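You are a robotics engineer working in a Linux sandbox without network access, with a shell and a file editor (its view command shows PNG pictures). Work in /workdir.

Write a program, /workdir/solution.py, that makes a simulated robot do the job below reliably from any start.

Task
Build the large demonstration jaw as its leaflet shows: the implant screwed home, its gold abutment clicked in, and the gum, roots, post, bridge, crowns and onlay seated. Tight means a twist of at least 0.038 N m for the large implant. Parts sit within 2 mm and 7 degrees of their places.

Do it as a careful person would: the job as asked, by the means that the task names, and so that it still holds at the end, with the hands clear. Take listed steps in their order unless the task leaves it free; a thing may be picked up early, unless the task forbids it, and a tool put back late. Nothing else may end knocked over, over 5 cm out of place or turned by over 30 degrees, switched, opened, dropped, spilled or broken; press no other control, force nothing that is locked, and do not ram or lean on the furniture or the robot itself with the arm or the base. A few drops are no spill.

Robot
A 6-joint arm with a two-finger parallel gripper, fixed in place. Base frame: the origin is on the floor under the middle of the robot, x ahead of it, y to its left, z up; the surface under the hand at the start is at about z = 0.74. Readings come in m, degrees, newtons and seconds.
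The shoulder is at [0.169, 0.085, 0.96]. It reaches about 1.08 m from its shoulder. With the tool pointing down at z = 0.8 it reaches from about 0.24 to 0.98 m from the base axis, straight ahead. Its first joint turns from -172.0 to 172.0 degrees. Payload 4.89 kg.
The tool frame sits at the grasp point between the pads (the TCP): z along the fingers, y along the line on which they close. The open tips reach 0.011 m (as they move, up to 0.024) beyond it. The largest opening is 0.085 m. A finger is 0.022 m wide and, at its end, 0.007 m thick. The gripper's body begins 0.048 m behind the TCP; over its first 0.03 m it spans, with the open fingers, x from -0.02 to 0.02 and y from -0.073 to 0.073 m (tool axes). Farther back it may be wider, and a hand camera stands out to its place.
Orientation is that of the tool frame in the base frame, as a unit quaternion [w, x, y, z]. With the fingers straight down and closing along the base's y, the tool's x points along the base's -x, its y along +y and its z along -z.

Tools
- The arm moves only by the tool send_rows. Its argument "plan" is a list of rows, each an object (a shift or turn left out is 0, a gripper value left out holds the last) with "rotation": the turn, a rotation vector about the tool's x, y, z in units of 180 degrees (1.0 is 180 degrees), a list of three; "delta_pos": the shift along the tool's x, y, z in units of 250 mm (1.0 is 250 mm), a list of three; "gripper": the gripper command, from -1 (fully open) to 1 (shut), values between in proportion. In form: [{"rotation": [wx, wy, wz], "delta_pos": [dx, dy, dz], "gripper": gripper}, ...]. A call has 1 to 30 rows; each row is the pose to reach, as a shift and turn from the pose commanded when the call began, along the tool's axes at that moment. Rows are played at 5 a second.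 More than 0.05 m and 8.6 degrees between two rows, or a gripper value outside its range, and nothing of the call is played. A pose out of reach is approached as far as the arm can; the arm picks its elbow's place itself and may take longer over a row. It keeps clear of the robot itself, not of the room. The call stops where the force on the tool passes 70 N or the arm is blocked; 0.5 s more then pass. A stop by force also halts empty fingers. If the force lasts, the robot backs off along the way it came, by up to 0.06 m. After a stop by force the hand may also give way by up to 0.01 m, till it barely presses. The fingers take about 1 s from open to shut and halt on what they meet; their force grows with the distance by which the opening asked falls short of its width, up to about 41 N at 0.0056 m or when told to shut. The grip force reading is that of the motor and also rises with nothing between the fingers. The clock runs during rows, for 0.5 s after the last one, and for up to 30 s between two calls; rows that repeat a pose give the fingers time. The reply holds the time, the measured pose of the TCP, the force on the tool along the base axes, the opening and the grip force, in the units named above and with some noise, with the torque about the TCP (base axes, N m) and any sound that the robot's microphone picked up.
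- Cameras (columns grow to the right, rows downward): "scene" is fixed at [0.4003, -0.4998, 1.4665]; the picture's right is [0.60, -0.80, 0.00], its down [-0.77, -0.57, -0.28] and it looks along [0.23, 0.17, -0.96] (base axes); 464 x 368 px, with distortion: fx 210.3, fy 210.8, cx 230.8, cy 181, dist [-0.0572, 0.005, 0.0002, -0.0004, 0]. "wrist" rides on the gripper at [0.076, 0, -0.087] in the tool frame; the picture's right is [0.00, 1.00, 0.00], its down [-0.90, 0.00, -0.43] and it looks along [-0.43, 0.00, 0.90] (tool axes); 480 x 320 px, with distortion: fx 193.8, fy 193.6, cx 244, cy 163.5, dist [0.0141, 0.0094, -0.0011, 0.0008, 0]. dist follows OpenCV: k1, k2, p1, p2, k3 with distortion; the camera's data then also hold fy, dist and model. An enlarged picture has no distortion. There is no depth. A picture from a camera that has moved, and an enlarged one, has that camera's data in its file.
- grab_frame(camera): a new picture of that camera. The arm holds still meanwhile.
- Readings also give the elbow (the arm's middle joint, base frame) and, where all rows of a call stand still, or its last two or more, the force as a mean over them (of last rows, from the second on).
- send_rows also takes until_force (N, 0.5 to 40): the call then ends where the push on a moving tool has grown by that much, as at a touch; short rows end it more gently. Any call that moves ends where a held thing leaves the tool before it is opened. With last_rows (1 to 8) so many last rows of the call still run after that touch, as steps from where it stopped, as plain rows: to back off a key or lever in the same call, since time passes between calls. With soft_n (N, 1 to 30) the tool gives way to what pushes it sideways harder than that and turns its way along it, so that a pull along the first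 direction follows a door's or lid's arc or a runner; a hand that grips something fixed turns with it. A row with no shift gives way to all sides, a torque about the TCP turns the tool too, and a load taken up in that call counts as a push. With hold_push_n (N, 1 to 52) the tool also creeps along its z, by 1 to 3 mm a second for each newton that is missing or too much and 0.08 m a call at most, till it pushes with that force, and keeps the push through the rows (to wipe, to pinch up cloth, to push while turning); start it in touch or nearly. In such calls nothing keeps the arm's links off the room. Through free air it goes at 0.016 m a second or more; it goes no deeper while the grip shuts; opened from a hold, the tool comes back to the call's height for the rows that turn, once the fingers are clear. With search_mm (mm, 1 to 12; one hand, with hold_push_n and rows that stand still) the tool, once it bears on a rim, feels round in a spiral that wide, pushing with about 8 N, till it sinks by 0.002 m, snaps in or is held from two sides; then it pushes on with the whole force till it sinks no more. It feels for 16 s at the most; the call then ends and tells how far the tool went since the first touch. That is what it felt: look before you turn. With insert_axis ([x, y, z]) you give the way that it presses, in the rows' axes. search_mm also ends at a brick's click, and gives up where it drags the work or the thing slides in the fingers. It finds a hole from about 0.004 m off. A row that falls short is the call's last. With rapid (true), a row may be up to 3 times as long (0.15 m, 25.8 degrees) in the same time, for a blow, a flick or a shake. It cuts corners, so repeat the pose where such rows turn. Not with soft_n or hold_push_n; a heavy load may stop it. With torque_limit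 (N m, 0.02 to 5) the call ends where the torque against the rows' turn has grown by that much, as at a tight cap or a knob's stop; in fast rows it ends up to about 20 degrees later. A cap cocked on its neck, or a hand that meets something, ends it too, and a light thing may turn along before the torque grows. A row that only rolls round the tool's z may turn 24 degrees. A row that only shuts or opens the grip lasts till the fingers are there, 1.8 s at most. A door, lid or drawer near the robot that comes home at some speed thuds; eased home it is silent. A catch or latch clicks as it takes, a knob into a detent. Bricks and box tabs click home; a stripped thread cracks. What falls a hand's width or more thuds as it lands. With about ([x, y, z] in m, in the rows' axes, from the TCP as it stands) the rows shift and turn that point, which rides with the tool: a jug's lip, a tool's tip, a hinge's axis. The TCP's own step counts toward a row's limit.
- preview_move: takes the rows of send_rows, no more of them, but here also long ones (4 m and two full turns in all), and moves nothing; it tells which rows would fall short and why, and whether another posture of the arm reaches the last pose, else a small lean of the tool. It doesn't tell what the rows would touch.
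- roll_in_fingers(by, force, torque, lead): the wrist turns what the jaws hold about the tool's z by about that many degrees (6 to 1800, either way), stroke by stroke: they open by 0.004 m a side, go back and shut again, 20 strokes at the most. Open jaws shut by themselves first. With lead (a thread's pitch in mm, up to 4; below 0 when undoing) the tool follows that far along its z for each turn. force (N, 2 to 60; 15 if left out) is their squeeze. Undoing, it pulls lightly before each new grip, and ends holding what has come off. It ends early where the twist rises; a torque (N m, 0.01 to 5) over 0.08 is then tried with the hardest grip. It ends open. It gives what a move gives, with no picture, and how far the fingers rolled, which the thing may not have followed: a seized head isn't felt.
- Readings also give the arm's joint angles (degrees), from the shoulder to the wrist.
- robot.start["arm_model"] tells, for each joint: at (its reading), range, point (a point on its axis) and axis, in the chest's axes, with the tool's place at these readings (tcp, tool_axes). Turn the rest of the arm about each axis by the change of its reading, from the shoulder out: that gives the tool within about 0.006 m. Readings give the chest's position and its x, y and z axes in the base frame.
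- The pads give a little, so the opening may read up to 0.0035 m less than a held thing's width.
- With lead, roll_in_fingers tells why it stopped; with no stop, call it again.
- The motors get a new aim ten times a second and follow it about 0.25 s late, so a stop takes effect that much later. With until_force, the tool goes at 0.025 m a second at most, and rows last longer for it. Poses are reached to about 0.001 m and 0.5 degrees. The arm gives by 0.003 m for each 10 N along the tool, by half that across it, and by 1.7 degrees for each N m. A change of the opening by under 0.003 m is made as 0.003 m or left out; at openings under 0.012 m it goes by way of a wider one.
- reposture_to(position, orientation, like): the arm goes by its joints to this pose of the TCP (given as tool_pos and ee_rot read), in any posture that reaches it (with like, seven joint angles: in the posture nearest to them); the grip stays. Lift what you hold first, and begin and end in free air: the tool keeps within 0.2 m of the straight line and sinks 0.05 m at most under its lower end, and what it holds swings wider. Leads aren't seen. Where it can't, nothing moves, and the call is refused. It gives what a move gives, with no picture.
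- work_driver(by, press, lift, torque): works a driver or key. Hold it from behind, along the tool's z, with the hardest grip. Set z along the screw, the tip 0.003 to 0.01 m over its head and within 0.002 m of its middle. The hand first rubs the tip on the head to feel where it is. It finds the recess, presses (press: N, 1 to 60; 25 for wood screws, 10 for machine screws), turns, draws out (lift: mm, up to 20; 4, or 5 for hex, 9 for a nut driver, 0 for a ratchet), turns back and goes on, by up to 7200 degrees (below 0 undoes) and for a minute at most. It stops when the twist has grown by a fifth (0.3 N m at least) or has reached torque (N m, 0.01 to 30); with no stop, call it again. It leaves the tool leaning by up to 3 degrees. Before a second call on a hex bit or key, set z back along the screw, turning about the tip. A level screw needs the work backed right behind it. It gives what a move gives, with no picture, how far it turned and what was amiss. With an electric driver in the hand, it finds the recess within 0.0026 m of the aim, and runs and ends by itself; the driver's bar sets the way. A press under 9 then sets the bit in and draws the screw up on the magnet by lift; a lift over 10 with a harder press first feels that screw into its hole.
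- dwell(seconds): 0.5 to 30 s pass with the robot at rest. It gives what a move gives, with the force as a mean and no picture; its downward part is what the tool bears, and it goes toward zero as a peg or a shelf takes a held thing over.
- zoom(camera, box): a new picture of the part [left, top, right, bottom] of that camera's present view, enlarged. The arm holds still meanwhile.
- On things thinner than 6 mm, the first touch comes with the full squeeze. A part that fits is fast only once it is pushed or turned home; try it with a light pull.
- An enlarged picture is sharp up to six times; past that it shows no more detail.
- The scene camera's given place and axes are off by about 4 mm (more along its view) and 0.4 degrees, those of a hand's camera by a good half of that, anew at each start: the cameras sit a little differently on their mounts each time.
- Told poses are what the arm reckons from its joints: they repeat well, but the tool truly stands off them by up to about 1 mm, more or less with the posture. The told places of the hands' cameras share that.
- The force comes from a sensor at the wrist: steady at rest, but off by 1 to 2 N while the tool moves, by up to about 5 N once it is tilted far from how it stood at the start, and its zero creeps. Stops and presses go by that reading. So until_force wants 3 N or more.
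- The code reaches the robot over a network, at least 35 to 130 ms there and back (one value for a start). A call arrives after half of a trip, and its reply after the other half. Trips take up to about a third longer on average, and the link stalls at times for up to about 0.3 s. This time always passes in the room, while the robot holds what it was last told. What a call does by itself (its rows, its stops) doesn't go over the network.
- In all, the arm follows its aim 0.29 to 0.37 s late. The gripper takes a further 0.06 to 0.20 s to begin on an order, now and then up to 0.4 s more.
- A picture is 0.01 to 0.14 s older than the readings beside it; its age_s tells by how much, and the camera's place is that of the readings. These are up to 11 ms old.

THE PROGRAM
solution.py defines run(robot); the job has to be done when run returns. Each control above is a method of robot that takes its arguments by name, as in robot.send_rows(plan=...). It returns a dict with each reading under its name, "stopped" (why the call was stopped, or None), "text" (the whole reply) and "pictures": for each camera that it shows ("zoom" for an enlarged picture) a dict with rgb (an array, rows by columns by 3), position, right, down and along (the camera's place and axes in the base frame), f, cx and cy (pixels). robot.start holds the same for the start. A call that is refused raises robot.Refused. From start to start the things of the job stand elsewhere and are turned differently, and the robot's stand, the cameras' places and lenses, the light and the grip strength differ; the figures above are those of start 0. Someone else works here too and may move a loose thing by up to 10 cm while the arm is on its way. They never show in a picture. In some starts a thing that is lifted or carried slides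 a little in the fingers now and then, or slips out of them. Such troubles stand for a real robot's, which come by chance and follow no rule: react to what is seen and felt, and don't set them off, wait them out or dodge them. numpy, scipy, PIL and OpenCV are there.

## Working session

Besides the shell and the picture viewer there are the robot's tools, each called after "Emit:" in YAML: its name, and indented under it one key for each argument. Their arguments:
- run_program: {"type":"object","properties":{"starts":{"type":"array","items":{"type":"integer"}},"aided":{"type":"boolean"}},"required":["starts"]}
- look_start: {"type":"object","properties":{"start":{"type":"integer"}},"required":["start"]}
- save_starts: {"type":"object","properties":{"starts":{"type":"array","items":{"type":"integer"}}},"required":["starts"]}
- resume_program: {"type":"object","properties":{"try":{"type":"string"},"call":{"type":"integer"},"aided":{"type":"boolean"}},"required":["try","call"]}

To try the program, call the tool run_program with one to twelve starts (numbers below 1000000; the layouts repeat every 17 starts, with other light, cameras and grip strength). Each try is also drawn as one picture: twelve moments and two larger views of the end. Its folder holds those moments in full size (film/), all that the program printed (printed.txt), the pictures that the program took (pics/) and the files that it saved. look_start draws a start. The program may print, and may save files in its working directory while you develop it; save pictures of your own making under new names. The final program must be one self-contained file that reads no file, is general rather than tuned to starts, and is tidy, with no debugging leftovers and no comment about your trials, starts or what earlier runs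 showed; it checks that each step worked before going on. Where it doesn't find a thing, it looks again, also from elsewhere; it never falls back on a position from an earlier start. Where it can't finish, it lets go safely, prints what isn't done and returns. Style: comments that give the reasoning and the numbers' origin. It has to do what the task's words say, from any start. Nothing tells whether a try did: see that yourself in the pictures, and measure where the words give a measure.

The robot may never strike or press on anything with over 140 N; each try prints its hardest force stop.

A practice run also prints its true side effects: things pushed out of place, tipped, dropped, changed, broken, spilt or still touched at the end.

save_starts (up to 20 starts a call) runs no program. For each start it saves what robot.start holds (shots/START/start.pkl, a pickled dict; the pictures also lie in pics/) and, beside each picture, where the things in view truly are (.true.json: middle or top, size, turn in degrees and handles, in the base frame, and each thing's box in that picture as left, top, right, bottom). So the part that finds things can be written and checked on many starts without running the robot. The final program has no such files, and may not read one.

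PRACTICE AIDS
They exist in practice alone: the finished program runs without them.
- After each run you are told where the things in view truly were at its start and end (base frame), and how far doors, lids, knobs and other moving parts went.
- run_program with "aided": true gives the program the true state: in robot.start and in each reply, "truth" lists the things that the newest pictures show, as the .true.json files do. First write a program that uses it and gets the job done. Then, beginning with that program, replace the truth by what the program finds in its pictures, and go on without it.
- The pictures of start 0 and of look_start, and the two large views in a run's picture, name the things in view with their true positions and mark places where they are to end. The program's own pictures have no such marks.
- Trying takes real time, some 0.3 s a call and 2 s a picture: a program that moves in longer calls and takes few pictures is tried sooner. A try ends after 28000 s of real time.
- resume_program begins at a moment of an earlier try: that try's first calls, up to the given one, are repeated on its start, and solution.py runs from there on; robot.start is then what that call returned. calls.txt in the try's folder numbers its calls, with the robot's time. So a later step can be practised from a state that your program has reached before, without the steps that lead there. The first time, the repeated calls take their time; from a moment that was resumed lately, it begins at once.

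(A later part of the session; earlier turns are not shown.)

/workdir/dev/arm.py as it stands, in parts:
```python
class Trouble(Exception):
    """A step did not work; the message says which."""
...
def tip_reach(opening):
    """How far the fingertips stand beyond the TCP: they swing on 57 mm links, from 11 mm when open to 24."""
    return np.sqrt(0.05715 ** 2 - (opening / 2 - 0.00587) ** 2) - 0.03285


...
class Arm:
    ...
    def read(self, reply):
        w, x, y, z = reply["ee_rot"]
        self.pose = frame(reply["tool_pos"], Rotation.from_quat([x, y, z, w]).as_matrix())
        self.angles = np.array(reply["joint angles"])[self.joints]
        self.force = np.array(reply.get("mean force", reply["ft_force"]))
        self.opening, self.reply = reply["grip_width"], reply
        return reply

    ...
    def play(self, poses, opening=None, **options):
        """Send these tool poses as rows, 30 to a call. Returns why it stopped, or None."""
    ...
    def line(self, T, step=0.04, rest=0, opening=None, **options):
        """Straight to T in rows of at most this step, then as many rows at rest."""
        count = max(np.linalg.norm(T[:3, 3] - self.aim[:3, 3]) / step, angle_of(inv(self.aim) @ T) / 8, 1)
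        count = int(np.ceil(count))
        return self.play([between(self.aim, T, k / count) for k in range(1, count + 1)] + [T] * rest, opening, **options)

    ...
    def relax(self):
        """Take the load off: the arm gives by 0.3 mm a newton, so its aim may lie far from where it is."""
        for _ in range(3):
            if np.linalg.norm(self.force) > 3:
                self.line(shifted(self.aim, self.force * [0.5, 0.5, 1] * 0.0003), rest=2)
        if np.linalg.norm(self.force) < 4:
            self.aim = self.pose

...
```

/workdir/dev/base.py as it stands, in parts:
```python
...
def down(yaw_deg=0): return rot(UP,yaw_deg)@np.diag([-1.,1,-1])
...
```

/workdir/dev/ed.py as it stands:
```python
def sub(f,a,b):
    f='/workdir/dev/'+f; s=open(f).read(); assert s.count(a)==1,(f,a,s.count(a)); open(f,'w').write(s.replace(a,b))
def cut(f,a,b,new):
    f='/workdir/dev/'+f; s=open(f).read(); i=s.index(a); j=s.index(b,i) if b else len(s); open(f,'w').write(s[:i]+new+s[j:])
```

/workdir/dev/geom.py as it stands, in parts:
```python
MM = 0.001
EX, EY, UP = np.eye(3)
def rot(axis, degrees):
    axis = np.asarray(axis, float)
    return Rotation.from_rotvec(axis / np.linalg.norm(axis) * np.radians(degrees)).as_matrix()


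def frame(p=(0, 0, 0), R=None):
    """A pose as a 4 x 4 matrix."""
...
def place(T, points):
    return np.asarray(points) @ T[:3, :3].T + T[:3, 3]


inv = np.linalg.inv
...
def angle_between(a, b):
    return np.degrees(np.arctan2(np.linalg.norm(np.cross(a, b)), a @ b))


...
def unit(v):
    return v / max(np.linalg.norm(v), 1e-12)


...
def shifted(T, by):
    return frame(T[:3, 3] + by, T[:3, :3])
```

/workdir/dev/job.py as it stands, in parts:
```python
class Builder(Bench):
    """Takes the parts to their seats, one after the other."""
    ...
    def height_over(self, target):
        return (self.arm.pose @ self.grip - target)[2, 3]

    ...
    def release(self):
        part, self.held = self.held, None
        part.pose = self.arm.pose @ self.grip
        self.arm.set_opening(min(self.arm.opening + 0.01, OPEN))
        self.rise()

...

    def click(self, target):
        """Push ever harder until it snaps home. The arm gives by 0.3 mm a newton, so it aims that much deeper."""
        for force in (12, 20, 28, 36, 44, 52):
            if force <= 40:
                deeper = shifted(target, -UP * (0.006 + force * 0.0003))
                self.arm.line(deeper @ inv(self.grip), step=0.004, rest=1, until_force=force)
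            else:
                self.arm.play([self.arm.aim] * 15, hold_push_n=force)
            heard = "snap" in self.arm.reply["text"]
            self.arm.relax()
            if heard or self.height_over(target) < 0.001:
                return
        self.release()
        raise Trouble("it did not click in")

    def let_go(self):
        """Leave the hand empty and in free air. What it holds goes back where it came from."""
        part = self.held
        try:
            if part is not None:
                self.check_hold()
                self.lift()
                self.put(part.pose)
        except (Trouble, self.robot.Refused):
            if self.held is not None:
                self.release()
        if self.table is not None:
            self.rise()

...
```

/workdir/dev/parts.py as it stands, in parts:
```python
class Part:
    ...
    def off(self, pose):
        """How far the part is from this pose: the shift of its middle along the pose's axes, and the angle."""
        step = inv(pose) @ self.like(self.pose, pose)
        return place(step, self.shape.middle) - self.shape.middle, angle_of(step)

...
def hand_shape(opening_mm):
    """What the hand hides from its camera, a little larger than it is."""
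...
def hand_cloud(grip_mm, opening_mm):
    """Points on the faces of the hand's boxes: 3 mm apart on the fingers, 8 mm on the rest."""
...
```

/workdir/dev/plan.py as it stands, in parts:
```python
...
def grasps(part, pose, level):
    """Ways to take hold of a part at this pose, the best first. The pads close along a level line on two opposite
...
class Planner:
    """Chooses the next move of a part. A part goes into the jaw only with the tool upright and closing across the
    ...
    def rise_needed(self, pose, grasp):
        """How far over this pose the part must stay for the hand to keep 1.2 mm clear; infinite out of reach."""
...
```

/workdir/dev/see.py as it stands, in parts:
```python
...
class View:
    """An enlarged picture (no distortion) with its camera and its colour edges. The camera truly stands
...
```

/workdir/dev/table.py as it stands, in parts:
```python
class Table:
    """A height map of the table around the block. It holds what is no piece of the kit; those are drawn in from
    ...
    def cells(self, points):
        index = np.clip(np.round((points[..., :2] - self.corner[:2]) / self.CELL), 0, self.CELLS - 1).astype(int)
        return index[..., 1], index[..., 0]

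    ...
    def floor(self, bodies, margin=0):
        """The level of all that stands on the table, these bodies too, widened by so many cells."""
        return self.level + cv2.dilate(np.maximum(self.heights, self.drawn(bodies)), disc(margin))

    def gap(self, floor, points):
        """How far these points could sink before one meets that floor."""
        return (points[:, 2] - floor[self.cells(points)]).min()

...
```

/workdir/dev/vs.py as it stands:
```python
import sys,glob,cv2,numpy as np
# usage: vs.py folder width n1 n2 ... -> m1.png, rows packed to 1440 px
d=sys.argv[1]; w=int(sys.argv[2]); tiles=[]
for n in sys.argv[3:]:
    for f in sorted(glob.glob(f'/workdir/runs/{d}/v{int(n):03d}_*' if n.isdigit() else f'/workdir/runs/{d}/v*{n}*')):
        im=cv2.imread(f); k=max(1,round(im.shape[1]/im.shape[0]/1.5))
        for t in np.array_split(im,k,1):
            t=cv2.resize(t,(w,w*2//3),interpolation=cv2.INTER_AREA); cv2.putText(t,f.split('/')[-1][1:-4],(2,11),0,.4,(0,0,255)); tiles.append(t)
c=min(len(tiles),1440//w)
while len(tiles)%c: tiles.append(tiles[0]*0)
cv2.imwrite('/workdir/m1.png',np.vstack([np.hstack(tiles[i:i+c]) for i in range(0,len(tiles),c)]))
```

```bash
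cd /workdir; sed -n '/== abutment True/,/== bridge/p' runs/026_start26/printed.txt | cut -c1-180; sed -n '/== pointed crown True/,/no way/p' runs/026_start27/printed.txt | cut -c1-180; grep -h " sight" runs/026_*/printed.txt | awk '{print $2,$3}' | tr -d "[]'" | awk '{a[$1]=a[$1]" "$2} END{for(k in a) print k,a[k]}'
```

```text
== abutment True call 300 t 556 real 689
 inspect bridge ['70/73', '27/24'] [-171.2    8.    12.7] err [ 0.3  0.3 -0.3] yaw -1 tilt 0/0 call 306
  glance bridge ['80'] [-0.   0.1  0. ] 0.03
  hold 31.0 of 31.2 lean 0 call 312
bridge: it slipped out of the fingers
survey 351 mount [-1.5  0.9  3.4] []
 inspect bridge ['72/70', '24/24'] [-173.9    9.2   12.7] err [ 0.4 -0.1 -0.3] yaw -1 tilt 0/0 call 358
  glance bridge ['80'] [ 0.2 -0.1 -0. ] 0.11
  hold 31.0 of 31.2 lean 0 call 364
  glance block ['62'] [-0.1  0.1  0. ] 0.08
  in hand ['70/70/70'] [-0.1 -0.   0.1] [-0.   0.8  0.1] err [ 1.1  0.4 -1.2] yaw -0 tilt 0/1
  lower True [ 0.2 -0.1  0.1] short 0.0 [ 1.  -1.   0.9] call 371
  sight block ['57'] [-0.1 -0.2  0. ]
 inspect bridge ['67/68', '23/23'] seat [ 0.1 -0.1  0.1] 0.8 err [ 0.9  0.4 -0.5] yaw -1 tilt 0/1 call 380
== bridge True call 380 t 676 real 782
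== pointed crown True call 423 t 741 real 776
 inspect implant crown ['80/80', '56/57'] [199.5  96.8  13.6] err [-0.6 -0.2  0. ] yaw 1 tilt 0/0 call 430
  plan implant crown (array([25.6, 95.1, -0. ]), '0') 0s
  glance implant crown ['85'] [-0.3  0.1 -0. ] 0.47
  hold 26.8 of 27.2 lean 12 call 436
   ## 439 send_rows stopped in row 24: the held thing left the tool; the commanded pose is now the measured one [] []
implant crown: the arm was stopped on its way (stopped in row 24: the held thing left the tool; the commanded pose is now the measured one)
survey 476 mount [ 1.6 -0.1 -2.7] []
 inspect implant crown ['38/40', '46/47', '41/41', '40/44'] [91.1 55.1 10. ] err [ 1.7 -0.6 -2.6] yaw 174 tilt 94/131 call 483
  plan implant crown None 7s
implant crown: there is no way to take hold of it
block  73 58 66 62 57 58 63 65 56 62 64 66 62 76 53 73 66 62 65 66 68 61 53 60 71 61 57 57 51 68 63 66 61 63 57 72 65 67 68 53 73 67 62 58 63 54 54 51 62 51 53 54 58 57 50 52 54 54 52 57 55 52 53 53 51 67 62 62 64 55 65 61 57 65 60 60 56 66 60 67 64 56 61 59 65 48 77 61 61 62 70 65 59 65 61 65 57 62 63 71 60 73 63 60 69 67 65 49 66 65 65 62 57 71 63 67 65 65 68 69 66 56 61 65 64 60 54 48 57 53 53 52 49 53 51
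pointed  crown
rack  55 48  65 63 67 64 65 67 69 69 64 63 68 67 67 67 69 68 64 51  53 55 65 45 41 33
```

```bash
cd /workdir; for d in runs/025_* runs/026_*; do echo "$(basename $d) $(grep -c 'heard: snap' $d/printed.txt) $(grep '   click' $d/printed.txt | tr '\n' ' ') $(grep 'END abut' $d/printed.txt) $(grep 'inspect abutment.*seat' $d/printed.txt | tail -1| cut -c1-70)"; done; grep -n -A3 -B3 "'until_force': 12" runs/026_start24/replies.txt | cut -c1-170;  grep -n -A8 -B3 "'until_force': 12" runs/026_start9/replies.txt | cut -c1-170
```

```text
025_start0 1    click -1.0  END abutment [-0.1 -0.6 -1.4] 0.0 0  inspect abutment ['89/89'] seat [-0.3  0.  -0.2] 0.3 err [ 0.8 -0.5  
025_start11 1    click -0.7  END abutment [-0.1  0.2 -1.5] -1.0 0  inspect abutment ['83/83'] seat [-0.1  0.3 -0.5] 0.1 err [ 0.3  0.5 -
025_start12 1    click -0.3  END abutment [-0.4 -0.6 -1.4] 0.0 0  inspect abutment ['86/87'] seat [-0.1  0.1 -0.1] 0.2 err [ 0.9 -1.1  
025_start2 1    click -0.2  END abutment [-0.2  0.3 -1.5] 0.0 0  inspect abutment ['92/92'] seat [-0.2  0.2 -0.2] 0.2 err [ 0.6 -0.1  
025_start3 1    click -2.9  END abutment [-0.2 -0.2 -1.4] 0.0 0  inspect abutment ['84/84'] seat [-0.1  0.2 -0.1] 0.1 err [ 0.  -0.5  
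025_start5 1    click -0.6  END abutment [-0.3 -0.  -1.5] 0.0 0  inspect abutment ['93/93'] seat [-0.2  0.3 -0.7] 0.1 err [0.  0.2 0.4
025_start7 1    click -0.7  END abutment [-0.1 -0.4 -1.5] 0.0 0  inspect abutment ['89/89'] seat [-0.   0.5 -0.1] 0.4 err [ 0.7 -0.2  
025_start8 1    click -0.7  END abutment [-0.1 -0.4 -1.5] 0.0 0  inspect abutment ['90/90'] seat [ 0.1  0.2 -0.3] 0.3 err [ 0.5 -0.6  
026_start10 0    click 0.4  END abutment [-0.1  0.6 -0.5] -1.0 0  inspect abutment ['90/91'] seat [0.1 0.1 0.8] 0.0 err [0.5 0.1 0.6] y
026_start13 1    click -0.3  END abutment [-0.4  1.  -1.5] -2.0 0  inspect abutment ['93/93'] seat [-0.   0.2  0.1] 0.2 err [ 0.8 -0.6  
026_start14 0    click 0.5  END abutment [-0.2  0.6 -0.5] 0.0 0  inspect abutment ['83/83'] seat [0.4 0.2 0.5] 0.1 err [ 0.4 -0.4  0.8
026_start15 1    click -0.6  END abutment [-0.1  0.2 -1.5] 1.0 0  inspect abutment ['75/75'] seat [-0.3  0.2 -0.3] 0.1 err [-0.3  0.2  
026_start16 0  END abutment [ 114.9 -115.   -32.5] 0.0 0 
026_start24 0    click 0.7  END abutment [-0.1 -0.4 -0.5] 11.0 0  inspect abutment ['83/83'] seat [-0.1 -0.1  0.7] 0.4 err [-0.2 -0.3  
026_start26 0    click 0.8  END abutment [-0.4 -0.2 -0.5] 4.0 0  inspect abutment ['90/90'] seat [-0.   0.5  0.7] 0.2 err [ 0.6 -0.1  
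026_start27 0    click 0.9  END abutment [ 0.9 -0.4 -0.5] 0.0 0  inspect abutment ['83/83'] seat [0.  0.5 0.8] 0.4 err [-0.4  0.5  0.2
026_start28 0    click 0.9  END abutment [-1.1  0.2 -0.5] 2.0 0  inspect abutment ['92/92'] seat [0.3 0.1 1. ] 0.2 err [ 0.5 -1.   1.3
026_start29 0    click 0.8  END abutment [ 0.6 -0.5 -0.4] 0.0 0  inspect abutment ['90/91'] seat [0.2 0.  0.8] 0.2 err [ 0.8 -0.8  1.1
026_start30 1    click -0.4  END abutment [-0.3 -0.8 -1.5] 0.0 0  inspect abutment ['90/90'] seat [-0.1  0.3 -0.3] 0.2 err [ 0.6 -0.6  
026_start9 1    click -0.3  END abutment [-0.4 -0.2 -1.5] 0.0 0  inspect abutment ['77/76'] seat [-0.3 -0.1 -0.5] 0.4 err [ 0.3 -0.3  
173-284 send_rows 8 {} [ 573.8 -394.7  868.1] F [-1.3, -1.1, -0.3] M [0.16, -0.16, 0.03] w 10.9 
174-287 send_rows 2 {'until_force': 4} [ 573.8 -394.6  868. ] F [-1.0, -1.3, -0.5] M [0.19, -0.13, 0.03] w 10.9 
175-288 send_rows 10 {'until_force': 4} [ 573.7 -394.4  836.3] F [-1.0, -0.9, 0.2] M [0.13, -0.14, 0.03] w 10.9 stopped in row 10: the force on the tool
176:290 send_rows 4 {'until_force': 12} [ 573.8 -394.6  836.2] F [-0.5, -0.8, 0.3] M [0.11, -0.08, 0.04] w 10.9 stopped in row 3: the force on the tool 
177-291 send_rows 3 {} [ 573.8 -394.6  836.2] F [-0.7, -0.5, -0.3] M [0.08, -0.1, 0.03] w 21.1 
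178-292 send_rows 2 {} [ 573.7 -394.4  858.1] F [-0.5, -0.4, -1.3] M [0.07, -0.05, 0.0] w 21.1 
179-293 send_rows 3 {} [ 576.3 -470.4  870.3] F [-0.5, -0.3, -0.5] M [0.03, -0.05, 0.03] w 85.0 
176-287 send_rows 7 {} [ 668.6 -341.3  869. ] F [0.2, 1.2, -0.1] M [-0.19, 0.01, 0.02] w 10.5 
177-290 send_rows 2 {'until_force': 4} [ 668.5 -341.4  869. ] F [0.4, 0.8, -0.5] M [-0.14, 0.03, 0.01] w 10.5 
178-291 send_rows 10 {'until_force': 4} [ 668.1 -341.7  836.5] F [0.0, 0.5, 0.5] M [-0.04, -0.03, 0.04] w 10.5 stopped in row 10: the force on the tool
179:293 send_rows 4 {'until_force': 12} [ 668.2 -341.7  836.4] F [-0.6, 0.5, 1.6] M [-0.06, -0.09, 0.04] w 10.5 stopped in row 4: the force on the tool 
180-294 send_rows 5 {'until_force': 20} [ 668.1 -341.2  835.1] F [-0.5, 1.8, -1.7] M [-0.13, -0.05, 0.03] w 10.8 stopped in row 5: the force on the tool 
181-295 send_rows 3 {} [ 669.  -342.2  835.9] F [-0.6, 1.0, -0.1] M [-0.17, -0.08, 0.01] w 21.3 
182-296 send_rows 2 {} [ 668.8 -342.2  857.8] F [-0.1, 1.0, -0.7] M [-0.14, -0.04, 0.0] w 21.3 
183-297 send_rows 3 {} [ 676.3 -417.4  870.8] F [-0.1, 1.4, -0.4] M [-0.21, -0.01, 0.01] w 84.8 
184-299 send_rows 4 {} [ 583.2 -390.3  871. ] F [0.5, 1.0, -0.4] M [-0.14, 0.06, 0.01] w 84.8 
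185-301 send_rows 4 {} [ 665.9 -311.8  871.1] F [-0.3, 0.5, -0.1] M [-0.09, -0.08, 0.02] w 84.8 
186-303 send_rows 13 {} [ 591.7 -242.   822.2] F [-0.3, 0.9, 0.5] M [-0.15, -0.05, 0.04] w 84.8 
187-305 send_rows 4 {} [ 594.7 -145.4  822.8] F [0.0, 0.4, 0.0] M [-0.09, -0.02, 0.01] w 84.8 
```

```bash
cd /workdir/dev; python3 - <<'E'
from ed import *
cut('job.py','''    def click(self, target):''','''    def let_go(''','''    def click(self, target):
        """Push ever harder until the snap is heard; it lies only 1 mm higher before. The arm gives by 0.3 mm a newton,
        so it aims that much deeper. No push fit takes over 45 N, so after the last push it is home if it is down."""
        for force in (12, 20, 28, 36, 44, 52):
            if force <= 40:
                deeper = shifted(target, -UP * (0.006 + force * 0.0003))
                self.arm.line(deeper @ inv(self.grip), step=0.004, rest=1, until_force=force)
            else:
                self.arm.play([self.arm.aim] * 15, hold_push_n=force)
            heard = "snap" in self.arm.reply["text"]
            self.arm.relax()
            if heard:
                return
        if self.height_over(target) > 0.0003:
            self.release()
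            raise Trouble("it did not click in")

''')
E
cd ..; ls runs/026_start27 | grep -E "v0(5[5-9]|6)|noplan"; python3 dev/vs.py 026_start16 480 2; cp m1.png m2.png; n=$(ls runs/026_start27 | grep "inspect_implant_crown" | sed -n 2p | cut -c2-4); python3 dev/vs.py 026_start27 480 $n; python3 -c "
import cv2,numpy as np
cv2.imwrite('m1.png',np.vstack([cv2.imread('m2.png'),cv2.imread('m1.png')]))"
```

```text
noplan4.pkl
noplan5.pkl
v055_sight_block.jpg
v056_inspect_abutment.jpg
v057_inspect_bridge.jpg
v058_glance_bridge.jpg
v059_glance_block.jpg
v060_held_bridge.jpg
v061_sight_block.jpg
v062_inspect_bridge.jpg
v063_inspect_pointed_crown.jpg
v064_sight_pointed_crown.jpg
v065_glance_pointed_crown.jpg
v066_inspect_pointed_crown.jpg
v067_glance_pointed_crown.jpg
v068_glance_block.jpg
v069_held_pointed_crown.jpg
```

View /workdir/m1.png

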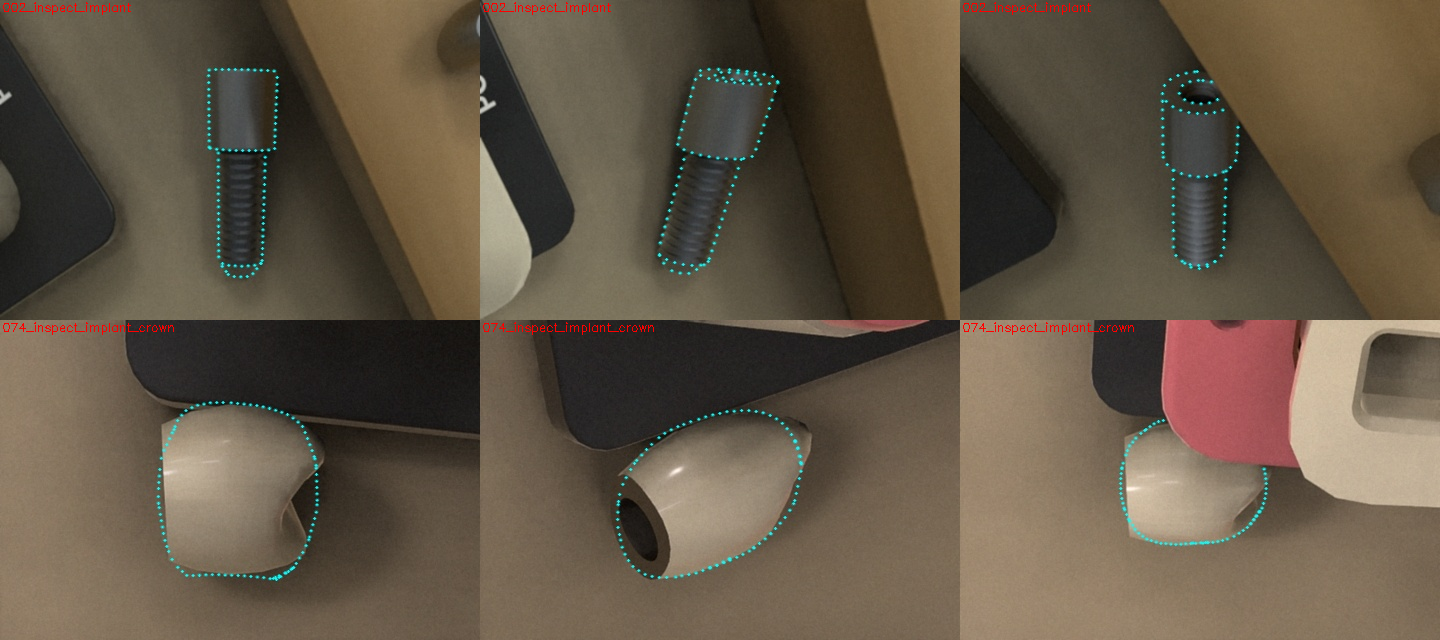

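```bash
cd /workdir/dev; export OMP_NUM_THREADS=1 OPENBLAS_NUM_THREADS=1; cat >> off.py <<'E'

def load(folder,n,k=0):
    class R: start=pickle.load(open(f'/workdir/shots/{k%17}/start.pkl','rb'))
    b=Builder(R); td,poses,name=pickle.load(open(f'/workdir/runs/{folder}/noplan{n}.pkl','rb'))
    b.table=Table.__new__(Table); b.table.__dict__=td
    for p in b.parts+[b.block,b.rack]: p.pose,p.seated=poses[p.name]
    return b,next(p for p in b.parts if p.name==name)
def logged(folder,n):
    L=pickle.load(open(f'/workdir/runs/{folder}/log.pkl','rb'))
    _,tag,name,vs,pose,poses,truth=next(l for l in L if l[0]==n); V=[]
    for png,told,vp,f,c,tool,o in vs:
        V.append(View({'rgb':cv2.imdecode(png,1),'f':f,'cx':c[0],'cy':c[1]},told,inv(told)@vp,[(hand_shape(round(o/MM)),tool)]))
    return name,V,pose,poses,truth
E
cat > /tmp/t2.py <<'E'
exec(open('/workdir/dev/off.py').read())
import glob
print(sorted(glob.glob('/workdir/runs/026_start16/noplan*'))[:2])
b,p=load('026_start16',1,16); P=Planner(b,p,0)
print(place(inv(b.block.pose),b.rack.pose[:3,3])*1000)
for g in grasps(p,p.pose,b.table.level):
    T=p.pose@g.tool; hand=hand_cloud(round(g.width/MM),round(g.opening/MM)); pts=place(T,hand); gap=pts[:,2]-P.floor[b.table.cells(pts)]
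    i=gap.argmin()
    if gap[i]>-.012: print('lean %.0f'%angle_between(T[:3,2],-UP),place(g.tool,[0,0,tip_reach(g.width)])*1000,'w %.0f o %.0f'%(g.width*1000,g.opening*1000),'gap %.1f'%(gap[i]*1000),hand[i]*1000,place(inv(b.block.pose),pts[i])*1000,P.rise_needed(p.pose,g))
E
python3 /tmp/t2.py; cat fit_parts.py; sed -n 1,76p ba.py
```

```text
['/workdir/runs/026_start16/noplan1.pkl', '/workdir/runs/026_start16/noplan11.pkl']
[   0.21 -114.82    0.  ]
exec(open('dev/ba.py').read())
_,M=pickle.load(open('dev/block.pkl','rb'))
OUT=pickle.load(open('dev/parts.pkl','rb')) if os.path.exists('dev/parts.pkl') else {}
ims=[]
for name in [n for n in SPEC if any(a in n for a in sys.argv[1:])]:
    build,P0,z,fixed=SPEC[name]; inst=[]
    for k in (5,13,14):
        V,t=getviews(k,name,M[k])
        if name=='root rack': t={'centre':{5:[.47,-.425],13:[.42,-.475],14:[.47,-.425]}[k],'yaw':-90,'tilt':0}
        if V and t['tilt']==0: inst.append(dict(pose=tpose(t,{5:.7401,13:.7408,14:.7407}[k]+z*MM),views=V,mount=M[k],t=t))
    P=bundle(build,P0,inst,[.003,.002,.0015],fixed=list(P0),verbose=False)
    sig={k:1.0 for k in P0 if k[1:-1] in('x','y','slope','saddle','cusps')}
    P=bundle(build,P,inst,[.0025,.002,.002,.0015,.0015,.001,.001,.001,.0007,.0007,.0005,.0005,.0004,.0004],fixed=fixed,P0=P0,sig=sig)
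    print(name); show(P) if len(P)<30 else None
    for I in inst: print('   ',np.round((place(I['pose'],[0,0,0])[:2]-I['t']['centre'][:2])*1000,2),round(wrap(yaw_of(I['pose'])-I['t']['yaw']),2),end='')
    S=build(P); print('  size',np.round(S.low*1000,1),np.round(S.high*1000,1))
    OUT[name]=P; I=inst[min(1,len(inst)-1)]; n=len(I['views'])
    ims+=[draw(S,I['pose'],I['views'][i%n],size=(260,230)) for i in (0,1,2,3,4,7)]
pickle.dump(OUT,open('dev/parts.pkl','wb')); sheet(ims,6)
import pickle,sys,json,os
for f in ('head','geom','shapes','see','shapes0'): exec(open(f'dev/{f}.py').read())
def box(lo,hi): return [ring(lo[2],(hi[0]-lo[0])/2,(hi[1]-lo[1])/2,0.1)+[(hi[0]+lo[0])/2,(hi[1]+lo[1])/2,0],ring(hi[2],(hi[0]-lo[0])/2,(hi[1]-lo[1])/2,0.1)+[(hi[0]+lo[0])/2,(hi[1]+lo[1])/2,0]]
HAND=Shape([box((-12,41,-30),(12,56,13)),box((-12,-56,-30),(12,-41,13)),box((-20,41,-60),(20,75,-20)),box((-20,-75,-60),(20,-41,-20)),box((-30,-75,-90),(30,75,-50))])
def quat_R(q): return Rotation.from_quat([q[1],q[2],q[3],q[0]]).as_matrix()
DATA={}
def load(k):
    if k not in DATA: DATA[k]=pickle.load(open(f'runs/008_start{k}/log.pkl','rb'))
    return DATA[k]
def getviews(k,name,mount=np.eye(4)):
    L=[l for l in load(k)[1] if l[0]==name]
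    return [View(l[3],None,mount,[(HAND,frame(l[4],quat_R(l[5])))]) for l in L],(L[0][6] if L else None)
def bundle(build,P,inst,reaches,free=(0,1,5),fit_mount=False,fixed=(),sig={},others=None,count=300,P0=None,verbose=True):
    """inst: list of dict(pose,views,mount)"""
    keys=[k for k in P if k not in fixed]; P=dict(P); P0=P0 or dict(P); n=len(keys)
    for reach in reaches:
        S=build(P); D=[]
        for k in keys:
            h=.002 if 'taper' in k else .02
            D.append((build_pts(build,{**P,k:P[k]+h})-S.points)/h)
        D=np.array(D).reshape(n,len(S.points),3)
        N=n+12*len(inst); H=np.zeros((N,N)); g=np.zeros(N); res=[]
        for ii,I in enumerate(inst):
            c=place(I['pose'],S.middle)
            for v in I['views']:
                v.set_mount(I['mount'])
                X,G,r,w,sc=edge_terms(S,I['pose'],v,I.get('others',()),reach,count)
                if not len(X): continue
                e,sh=v.last_edges
                J=np.zeros((len(X),N))
                dl=D[:,e[:,0]]*(1-sh)+D[:,e[:,1]]*sh
                J[:,:n]=np.einsum('kpi,pi->pk',dl,G@I['pose'][:3,:3])
                o=n+12*ii
                J[:,o:o+3]=G; J[:,o+3:o+6]=np.cross(X-c,G)
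                J[:,o+6:o+9]=-G@v.R; J[:,o+9:o+12]=-np.cross(X-v.eye,G)@v.R
                s=max(reach*sc*.35,.7); w=w/(1+(r/s)**2)/s**2*.2
                H+=J.T@(J*w[:,None]); g+=J.T@(w*r); res.append(np.abs(r[w*s*s>.03])/sc)
        for i,k in enumerate(keys):
            sg=sig.get(k,.1 if 'taper' in k else .6 if 'pow' in k else 2.); H[i,i]+=1/sg**2; g[i]+=(P0[k]-P[k])/sg**2
        for ii,I in enumerate(inst):
            o=n+12*ii
            for j in range(6): H[o+j,o+j]+=1e2 if j in I.get('free',free) else 1e18
            for j in range(6): H[o+6+j,o+6+j]+=1e4 if fit_mount else 1e18
        d=np.linalg.solve(H,g)
        for i,k in enumerate(keys): P[k]+=d[i]
        for ii,I in enumerate(inst):
            o=n+12*ii
            I['pose']=twist(d[o:o+6],place(I['pose'],S.middle))@I['pose']; I['mount']=I['mount']@twist(d[o+6:o+12])
        res=np.concatenate(res)
    if verbose: print('median res mm %.3f'%(np.median(res)*1000),len(res))
    return P
class _Pts:
    def __init__(s,solids,rims=(),smooth=()):
        pts=[]
        for r in solids: r=np.array(r); pts+=[r.reshape(-1,3),r[[0,-1]].mean(1)]
        s.points=np.vstack(pts+list(rims))*MM
def build_pts(build,P):
    global Shape
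    S=Shape; Shape=_Pts
    try: return build(P).points
    finally: Shape=S
def draw(S,pose,v,others=(),crop=True,size=(320,213),gain=1.4):
    im=np.clip(v.rgb[:,:,::-1]*gain,0,255).astype(np.uint8)
    _,px,_=outline(S,pose,v,others,260)
    x0,y0,k=0,0,size[0]/im.shape[1]
    if crop and len(px):
        c=(px.min(0)+px.max(0))/2; e=(px.max(0)-px.min(0))+24; k=min(size[0]/e[0],size[1]/e[1]); x0,y0=c-np.array(size)/2/k
    im=cv2.warpAffine(im,np.array([[k,0,-x0*k],[0,k,-y0*k]]),size,flags=cv2.INTER_LINEAR)
    for u in px: cv2.circle(im,tuple(((u-[x0,y0])*k*8).astype(int)),5,(255,0,0),-1,cv2.LINE_AA,3)
    return im
def sheet(ims,cols,out='m1.png'):
    ims=list(ims)
    while len(ims)%cols: ims.append(ims[0]*0)
    cv2.imwrite(out,np.vstack([np.hstack(ims[r:r+cols]) for r in range(0,len(ims),cols)]))
def tpose(t,z=.74): return frame([t['centre'][0],t['centre'][1],z],rot(UP,t['yaw']))
def show(P): print({k:round(float(v),2) for k,v in P.items()})
```

```bash
cd /workdir/dev; export OMP_NUM_THREADS=1 OPENBLAS_NUM_THREADS=1; cat > /tmp/t2.py <<'E'
exec(open('/workdir/dev/off.py').read())
b,p=load('026_start16',1,16); P=Planner(b,p,0)
cloud=place(p.pose,p.shape.cloud); axis=p.pose[:3,2]; across=unit(np.cross(axis,UP)); out=[]
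for turn in range(0,180,10):
  for along in range(0,46,3):
    for lean in (0,12,-12,24,-24):
      y=rot(UP,turn)@across; z=rot(y,lean)@-UP; R=np.c_[np.cross(y,z),y,z]
      tips=place(p.pose,[0,0,along*MM]); tips[2]=b.table.level+.002+.011*abs(R[2,0])
      local=(cloud-tips)@R; g=local[(np.abs(local[:,0])<.011)&(local[:,2]<0),1]
      if len(g)<5: continue
      c,w=(g.max()+g.min())/2,np.ptp(g); passed=2*np.abs(local[(np.abs(local[:,0])<.013)&(local[:,2]<.002),1]-c).max()
      for spare in (.007,.004):
        T=frame(tips+R@[0,c,-tip_reach(w)],R); hand=hand_cloud(round(w/MM),round((passed+spare)/MM)); pts=place(T,hand); gap=pts[:,2]-P.floor[b.table.cells(pts)]
        if gap.min()>.001: out.append((turn,along,lean,round(w*1000),spare)); break
print(out)
E
python3 /tmp/t2.py; ls /workdir/runs | head -40 | tr '\n' ' '; cat exp.py
```

```text
[(0, 0, 0, 11, 0.007), (0, 0, 12, 11, 0.007), (0, 0, 24, 9, 0.007), (0, 3, 0, 11, 0.007), (0, 3, 12, 11, 0.007), (0, 3, 24, 10, 0.007), (0, 6, 0, 11, 0.007), (0, 6, 12, 11, 0.007), (0, 6, 24, 11, 0.007), (0, 9, 0, 11, 0.007), (0, 9, 12, 11, 0.007), (0, 9, 24, 11, 0.007), (0, 12, 0, 11, 0.007), (0, 12, 12, 11, 0.007), (0, 12, 24, 11, 0.007), (0, 15, 12, 11, 0.004), (0, 15, 24, 11, 0.007), (10, 0, 0, 12, 0.007), (10, 0, 12, 12, 0.007), (10, 0, 24, 8, 0.007), (10, 3, 0, 13, 0.007), (10, 3, 12, 12, 0.007), (10, 3, 24, 10, 0.007), (10, 6, 0, 13, 0.007), (10, 6, 24, 11, 0.004), (10, 9, 0, 13, 0.007), (20, 0, 0, 14, 0.007), (20, 3, 0, 14, 0.007), (20, 6, 0, 15, 0.004), (30, 0, 0, 15, 0.007), (100, 0, 0, 44, 0.007), (100, 0, -12, 44, 0.007), (100, 0, -24, 44, 0.007), (100, 3, 0, 44, 0.004), (100, 3, -12, 44, 0.004), (100, 3, -24, 44, 0.007), (100, 6, -12, 44, 0.004), (100, 6, -24, 44, 0.007), (100, 9, -24, 44, 0.004), (110, 0, 0, 44, 0.007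), (110, 0, -12, 44, 0.007), (110, 0, -24, 43, 0.007), (110, 3, 0, 44, 0.007), (110, 3, -12, 44, 0.007), (110, 3, -24, 43, 0.007), (110, 6, 0, 44, 0.007), (110, 6, -12, 44, 0.007), (110, 6, -24, 44, 0.007), (110, 9, 0, 44, 0.007), (110, 9, -12, 44, 0.007), (110, 9, -24, 44, 0.007), (110, 12, 0, 44, 0.007), (110, 12, -12, 44, 0.007), (110, 12, -24, 44, 0.007), (110, 15, 0, 44, 0.007), (110, 15, -12, 44, 0.007), (110, 15, -24, 44, 0.007), (110, 18, 0, 44, 0.007), (110, 18, -12, 44, 0.007), (110, 18, -24, 44, 0.007), (110, 21, 0, 44, 0.007), (110, 21, -12, 44, 0.007), (110, 21, -24, 44, 0.007), (110, 24, 0, 44, 0.007), (110, 24, -12, 44, 0.007), (110, 24, -24, 44, 0.007), (110, 27, 0, 44, 0.004), (110, 27, -12, 44, 0.007), (110, 27, -24, 44, 0.007), (110, 30, -24, 44, 0.004), (120, 0, 0, 35, 0.007), (120, 0, 12, 37, 0.007), (120, 0, -12, 33, 0.007), (120, 3, 0, 38, 0.007), (120, 3, -12, 36, 0.007), (120, 6, 0, 40, 0.007), (120, 6, -12, 39, 0.007), (120, 9, 0, 42, 0.007), (120, 9, -12, 41, 0.007), (120, 12, 0, 42, 0.007), (120, 12, -12, 42, 0.007), (120, 15, 0, 42, 0.007), (120, 15, -12, 42, 0.007), (120, 18, 0, 42, 0.007), (120, 18, -12, 42, 0.007), (120, 18, -24, 42, 0.007), (120, 21, 0, 42, 0.007), (120, 21, -12, 42, 0.007), (120, 21, -24, 42, 0.007), (120, 24, 0, 42, 0.007), (120, 24, -12, 42, 0.007), (120, 24, -24, 42, 0.007), (120, 27, 0, 42, 0.007), (120, 27, -12, 42, 0.007), (120, 27, -24, 42, 0.007), (120, 30, 0, 42, 0.007), (120, 30, -12, 42, 0.007), (120, 30, -24, 42, 0.007), (120, 33, 0, 41, 0.007), (120, 33, -12, 41, 0.007), (120, 33, -24, 41, 0.007), (120, 36, 0, 39, 0.007), (120, 36, -12, 40, 0.007), (120, 36, -24, 41, 0.007), (130, 3, 0, 28, 0.007), (130, 6, 0, 30, 0.007), (130, 9, 0, 33, 0.007), (130, 12, 0, 35, 0.007), (130, 15, 0, 38, 0.007), (130, 15, -12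, 37, 0.007), (130, 18, 0, 40, 0.007), (130, 18, -12, 40, 0.007), (130, 21, 0, 39, 0.007), (130, 21, -12, 40, 0.007), (130, 24, 0, 39, 0.007), (130, 24, -12, 39, 0.007), (130, 27, 0, 38, 0.007), (130, 27, -12, 39, 0.007), (140, 9, 0, 27, 0.004), (140, 12, 0, 29, 0.007), (140, 15, 0, 30, 0.007), (140, 18, 0, 32, 0.007), (140, 21, 0, 34, 0.007), (150, 0, 0, 15, 0.004), (150, 0, -12, 15, 0.004), (150, 0, -24, 10, 0.007), (150, 3, -24, 13, 0.007), (150, 18, 0, 27, 0.004), (160, 0, 0, 13, 0.007), (160, 0, -12, 12, 0.007), (160, 0, -24, 8, 0.007), (160, 3, 0, 15, 0.007), (160, 3, -12, 14, 0.007), (160, 3, -24, 11, 0.007), (160, 6, 0, 15, 0.007), (160, 6, -12, 15, 0.007), (160, 6, -24, 12, 0.007), (160, 9, 0, 17, 0.007), (160, 9, -12, 16, 0.004), (160, 9, -24, 14, 0.007), (160, 12, -24, 15, 0.007), (170, 0, 0, 12, 0.007), (170, 0, -12, 11, 0.007), (170, 0, -24, 8, 0.007), (170, 3, 0, 13, 0.007), (170, 3, -12, 12, 0.007), (170, 3, -24, 10, 0.007), (170, 6, 0, 13, 0.007), (170, 6, -12, 12, 0.007), (170, 6, -24, 11, 0.007), (170, 9, 0, 13, 0.007), (170, 9, -12, 13, 0.007), (170, 9, -24, 11, 0.007), (170, 12, 0, 14, 0.007), (170, 12, -12, 14, 0.007), (170, 12, -24, 12, 0.007)]
002_start1 003_start0 004_start0 005_start0 006_start0 007_start1 008_start13 008_start14 008_start5 009_start13 010_start13 011_start0 011_start1 011_start2 011_start3 011_start4 011_start5 011_start6 011_start7 011_start8 012_start0 012_start10 012_start11 012_start12 012_start13 012_start14 012_start15 012_start16 012_start2 012_start6 012_start8 012_start9 013_start1 014_start1 015_start1 016_start1 017_start1 018_start1 019_start1 020_start17 

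import pickle
NAMES={'implant':'large implant','gum':'gum strip','canine root':'hollow canine root','post':'core post','abutment':'implant abutment','bridge':'large bridge','pointed crown':'large pointed crown','implant crown':'large implant crown','onlay':'molar onlay','block':'demonstration jaw block','rack':'root rack'}
np.set_printoptions(precision=2,suppress=True,linewidth=200)
class X:
    def __init__(s,robot):
        s.robot=robot; s.arm=Arm(robot); s.parts=kit(); s.P={p.name:p for p in s.parts}; s.block=Part('block',BLOCK); s.rack=Part('rack',RACK)
        w=robot.start['pictures'].get('wrist'); s.mount=np.eye(4); s.truth={}; s.held=None; s.log=[]
        s.cam=frame([.076,0,-.087],np.c_[[0,1,0],[-.903,0,-.43],[-.43,0,.903]]); s.note(robot.start)
        st=pickle.load(open('/workdir/shots/1/start.pkl','rb')) if w is None else robot.start
        class R: start=st
        s.cam=inv(Arm(R).pose)@View(st['pictures']['wrist']).told
    def note(s,r): s.truth.update({t['name']:t for t in r.get('truth',[])})
    def t(s,p): return s.truth.get(NAMES.get(p.name,p.name))
    def zoom(s,shape,pose,margin=.008):
        q=place(inv(s.arm.pose@s.cam),place(pose,shape.points)); uv=[244,163.5]+193.8*q[:,:2]/q[:,2:]; m=margin*193.8/q[:,2].min()
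        lo,hi=uv.min(0)-m,uv.max(0)+m; half=np.array([1.5,1])*np.clip(((hi-lo)/2/[1.5,1]).max(),27,160); c=np.clip((lo+hi)/2,half,[480,320]-half)
        r=s.robot.zoom(camera='wrist',box=[int(round(x)) for x in (*(c-half),*(c+half))]); s.note(r)
        new=View(r['pictures']['zoom']).told@inv(s.cam); print('      settle',(new[:3,3]-s.arm.pose[:3,3])*1000) if np.linalg.norm(new[:3,3]-s.arm.pose[:3,3])>.0004 else 0; s.arm.pose=new
        v=View(r['pictures']['zoom'],s.mount,[(hand_shape(round(s.arm.opening/MM)),s.arm.pose)]); s.last=(r['pictures']['zoom'],s.arm.pose,s.arm.opening); return v
    def others(s,part): return [p.body for p in s.parts+[s.block,s.rack] if p is not part and p.pose is not None and (p is not s.held)]+([(s.held.shape,s.arm.pose@s.grip)] if s.held and s.held is not part else [])
    def show(s,name,shape,pose,views):
        ims=[]
        for v in views:
            im=np.clip(v.rgb[:,:,::-1]*1.4,0,255).astype(np.uint8).copy()
            for u in outline(shape,pose,v,(),200)[1]: cv2.circle(im,tuple((u*8).astype(int)),6,(255,0,0),-1,cv2.LINE_AA,3)
            ims.append(im)
        s.n=getattr(s,'n',0)+1; cv2.imwrite(f'v{s.n:03d}_{name.replace(" ","_")}.png',np.hstack(ims))
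    def calibrate(s):
        b=s.t(s.block); B=frame([*b['centre'][:2],.7405],rot(UP,b['yaw'])); V=[]
        for yaw in (0,90,180):
            R=B[:3,:3]@rot(UP,yaw)@DOWN
            for back in ((.03,) if yaw!=90 else (.076,0)):
                s.arm.travel(frame(place(B,[0,0,.14])-R@[back,0,0],R),.88,OPEN); V.append(s.zoom(BLOCK,B,.015))
        B=fit(BLOCK,B,V,reaches=(6,4,3),count=300)
        B,s.mount=fit(BLOCK,B,V,spread=(10,10,5,.01,.01,10),reaches=(4,3,2,1.4,1,.7,.5,.5),mount=s.mount,count=300)
        B=frame(B[:3,3],rot(UP,yaw_of(B)))
        s.block.pose=B; s.table=B[2,3]; print('block',B[:3,3]*1000,yaw_of(B),support(BLOCK,B,V),'mount',s.mount[:3,3]*1000,angle_of(s.mount)); s.show('block',BLOCK,B,V)
    def rel(s,part,pose=None):
        T=inv(s.block.pose)@(part.pose if pose is None else pose); return T[:3,3]*1000,np.degrees(Rotation.from_matrix(T[:3,:3]).as_rotvec())
    def hover_look(s,part,T,opening,spread,back=.06,reaches=REACHES):
        V=[]
        for side in (-.07,0):
            s.arm.travel(T@frame([side,0,-back]),.88 if side else 0,opening); V.append(s.zoom(*part.body))
        part.pose=fit(part.shape,part.pose,V,s.others(part),spread,reaches); print(part.name,'seen',*s.rel(part),'support %.2f'%support(*part.body,V,s.others(part))); s.show(part.name,*part.body,V)
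        for v in V: s.log.append((part.name,'seen',v.rgb,v.pose,v.f,v.centre,part.pose,s.block.pose))
        return V
    def G(s,part,az=0,tilt=0,lat=0):
        R=rot(UP,az)@DOWN@rot(EY,tilt); w=part.widths[1 if az%180==0 else 0]
        return frame(UP*part.grip-R@[lat,0,tip_reach(w)-part.depth],R),w
    def inhand(s):
        part=s.held; v=s.zoom(part.shape,s.arm.pose@s.grip); T=s.arm.pose@s.grip
        T2=fit(part.shape,T,[v],(),(3,.3,2,.5,8,.7),axes=s.arm.pose[:3,:3]); T2=part.like(T2,T); d=inv(s.arm.pose)@T2
        print('  in hand: change',(d[:3,3]-s.grip[:3,3])*1000,np.degrees(Rotation.from_matrix(d[:3,:3]@s.grip[:3,:3].T).as_rotvec()),'support %.2f'%support(part.shape,T2,[v]),'opening %.1f'%(s.arm.opening*1000)); s.show('held',part.shape,T2,[v]); s.grip=d
        s.log.append((part.name,'held',v.rgb,v.pose,v.f,v.centre,T2,s.arm.pose))
    def pick(s,part,G,w,shut=0):
        a=s.arm; T=part.pose@G
        a.line(T@frame([0,0,-.025]),rest=1); st=a.line(T,step=.004,rest=1,until_force=4); print('  down',st,(a.pose[:3,3]-T[:3,3])*1000)
        a.set_opening(shut); print('  grip %.1f of %.1f'%(a.opening*1000,w*1000),a.reply['finger_force'],a.force)
        s.held=part; s.grip=inv(a.pose)@part.pose; s.grip[1,3]=inv(G)[1,3]
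        a.line(shifted(a.aim,UP*.02),step=.01); print('  lift',a.line(shifted(a.aim,UP*.04),step=.02,rest=1)); s.inhand()
    def put(s,target,over=.04,past=.002,force=4):
        a=s.arm; part=s.held
        a.travel(shifted(target,UP*over)@inv(s.grip),.89); s.inhand()
        a.line(shifted(target,UP*over)@inv(s.grip),rest=1); a.line(shifted(target,UP*(over-.006))@inv(s.grip),step=.003,rest=1)
        print('  off',((a.pose@s.grip)[:3,3]-target[:3,3])*1000,angle_of(inv(a.pose@s.grip)@target))
        st=a.line(shifted(target,-UP*past)@inv(s.grip),step=.003,rest=1,until_force=force)
        print('  put',st,((a.pose@s.grip)[:3,3]-target[:3,3])*1000,a.force,a.reply['text'][-150:] if 'sound' in a.reply['text'] else '')
    def release(s,back=.06):
        a=s.arm; part=s.held; part.pose=a.pose@s.grip; s.held=None
        a.set_opening(a.opening+.012); a.line(a.aim@frame([0,0,-.02]),step=.01); a.line(a.aim@frame([0,0,.02-back]))
    def upright(s,part,z=None):
        t=s.t(part); part.pose=frame([*t['centre'][:2],s.table if z is None else z],rot(UP,t['yaw']))
    def best_az(s,part,target,azs=(0,180)):
        return min((az for az in azs if s.arm.solve(part.pose@s.G(part,az)[0]) is not None and s.arm.solve(target@s.G(part,az)[0]) is not None),key=lambda az:abs(s.arm.solve(part.pose@s.G(part,az)[0])[5]))
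def resume(robot,k,folder):
    st=pickle.load(open(f'/workdir/shots/{k}/start.pkl','rb')); print('start keys',list(robot.start))
    class R:
        start={**st,**{a:b for a,b in robot.start.items() if a not in('chest position','chest axes')}}
        def __getattr__(s,n): return getattr(robot,n)
    s=X(R()); D=pickle.load(open(f'/workdir/runs/{folder}/state.pkl','rb'))
    s.mount,s.block.pose,s.rack.pose,s.grip,aim,s.table,truth=D[:7]; s.truth={**truth,**s.truth}
    if len(D)>7:
        for p in s.parts: p.pose=D[7][p.name]
    return s
def save(s): pickle.dump((s.mount,s.block.pose,s.rack.pose,getattr(s,'grip',None),s.arm.aim,s.table,s.truth,{p.name:p.pose for p in s.parts}),open('state.pkl','wb'))
```

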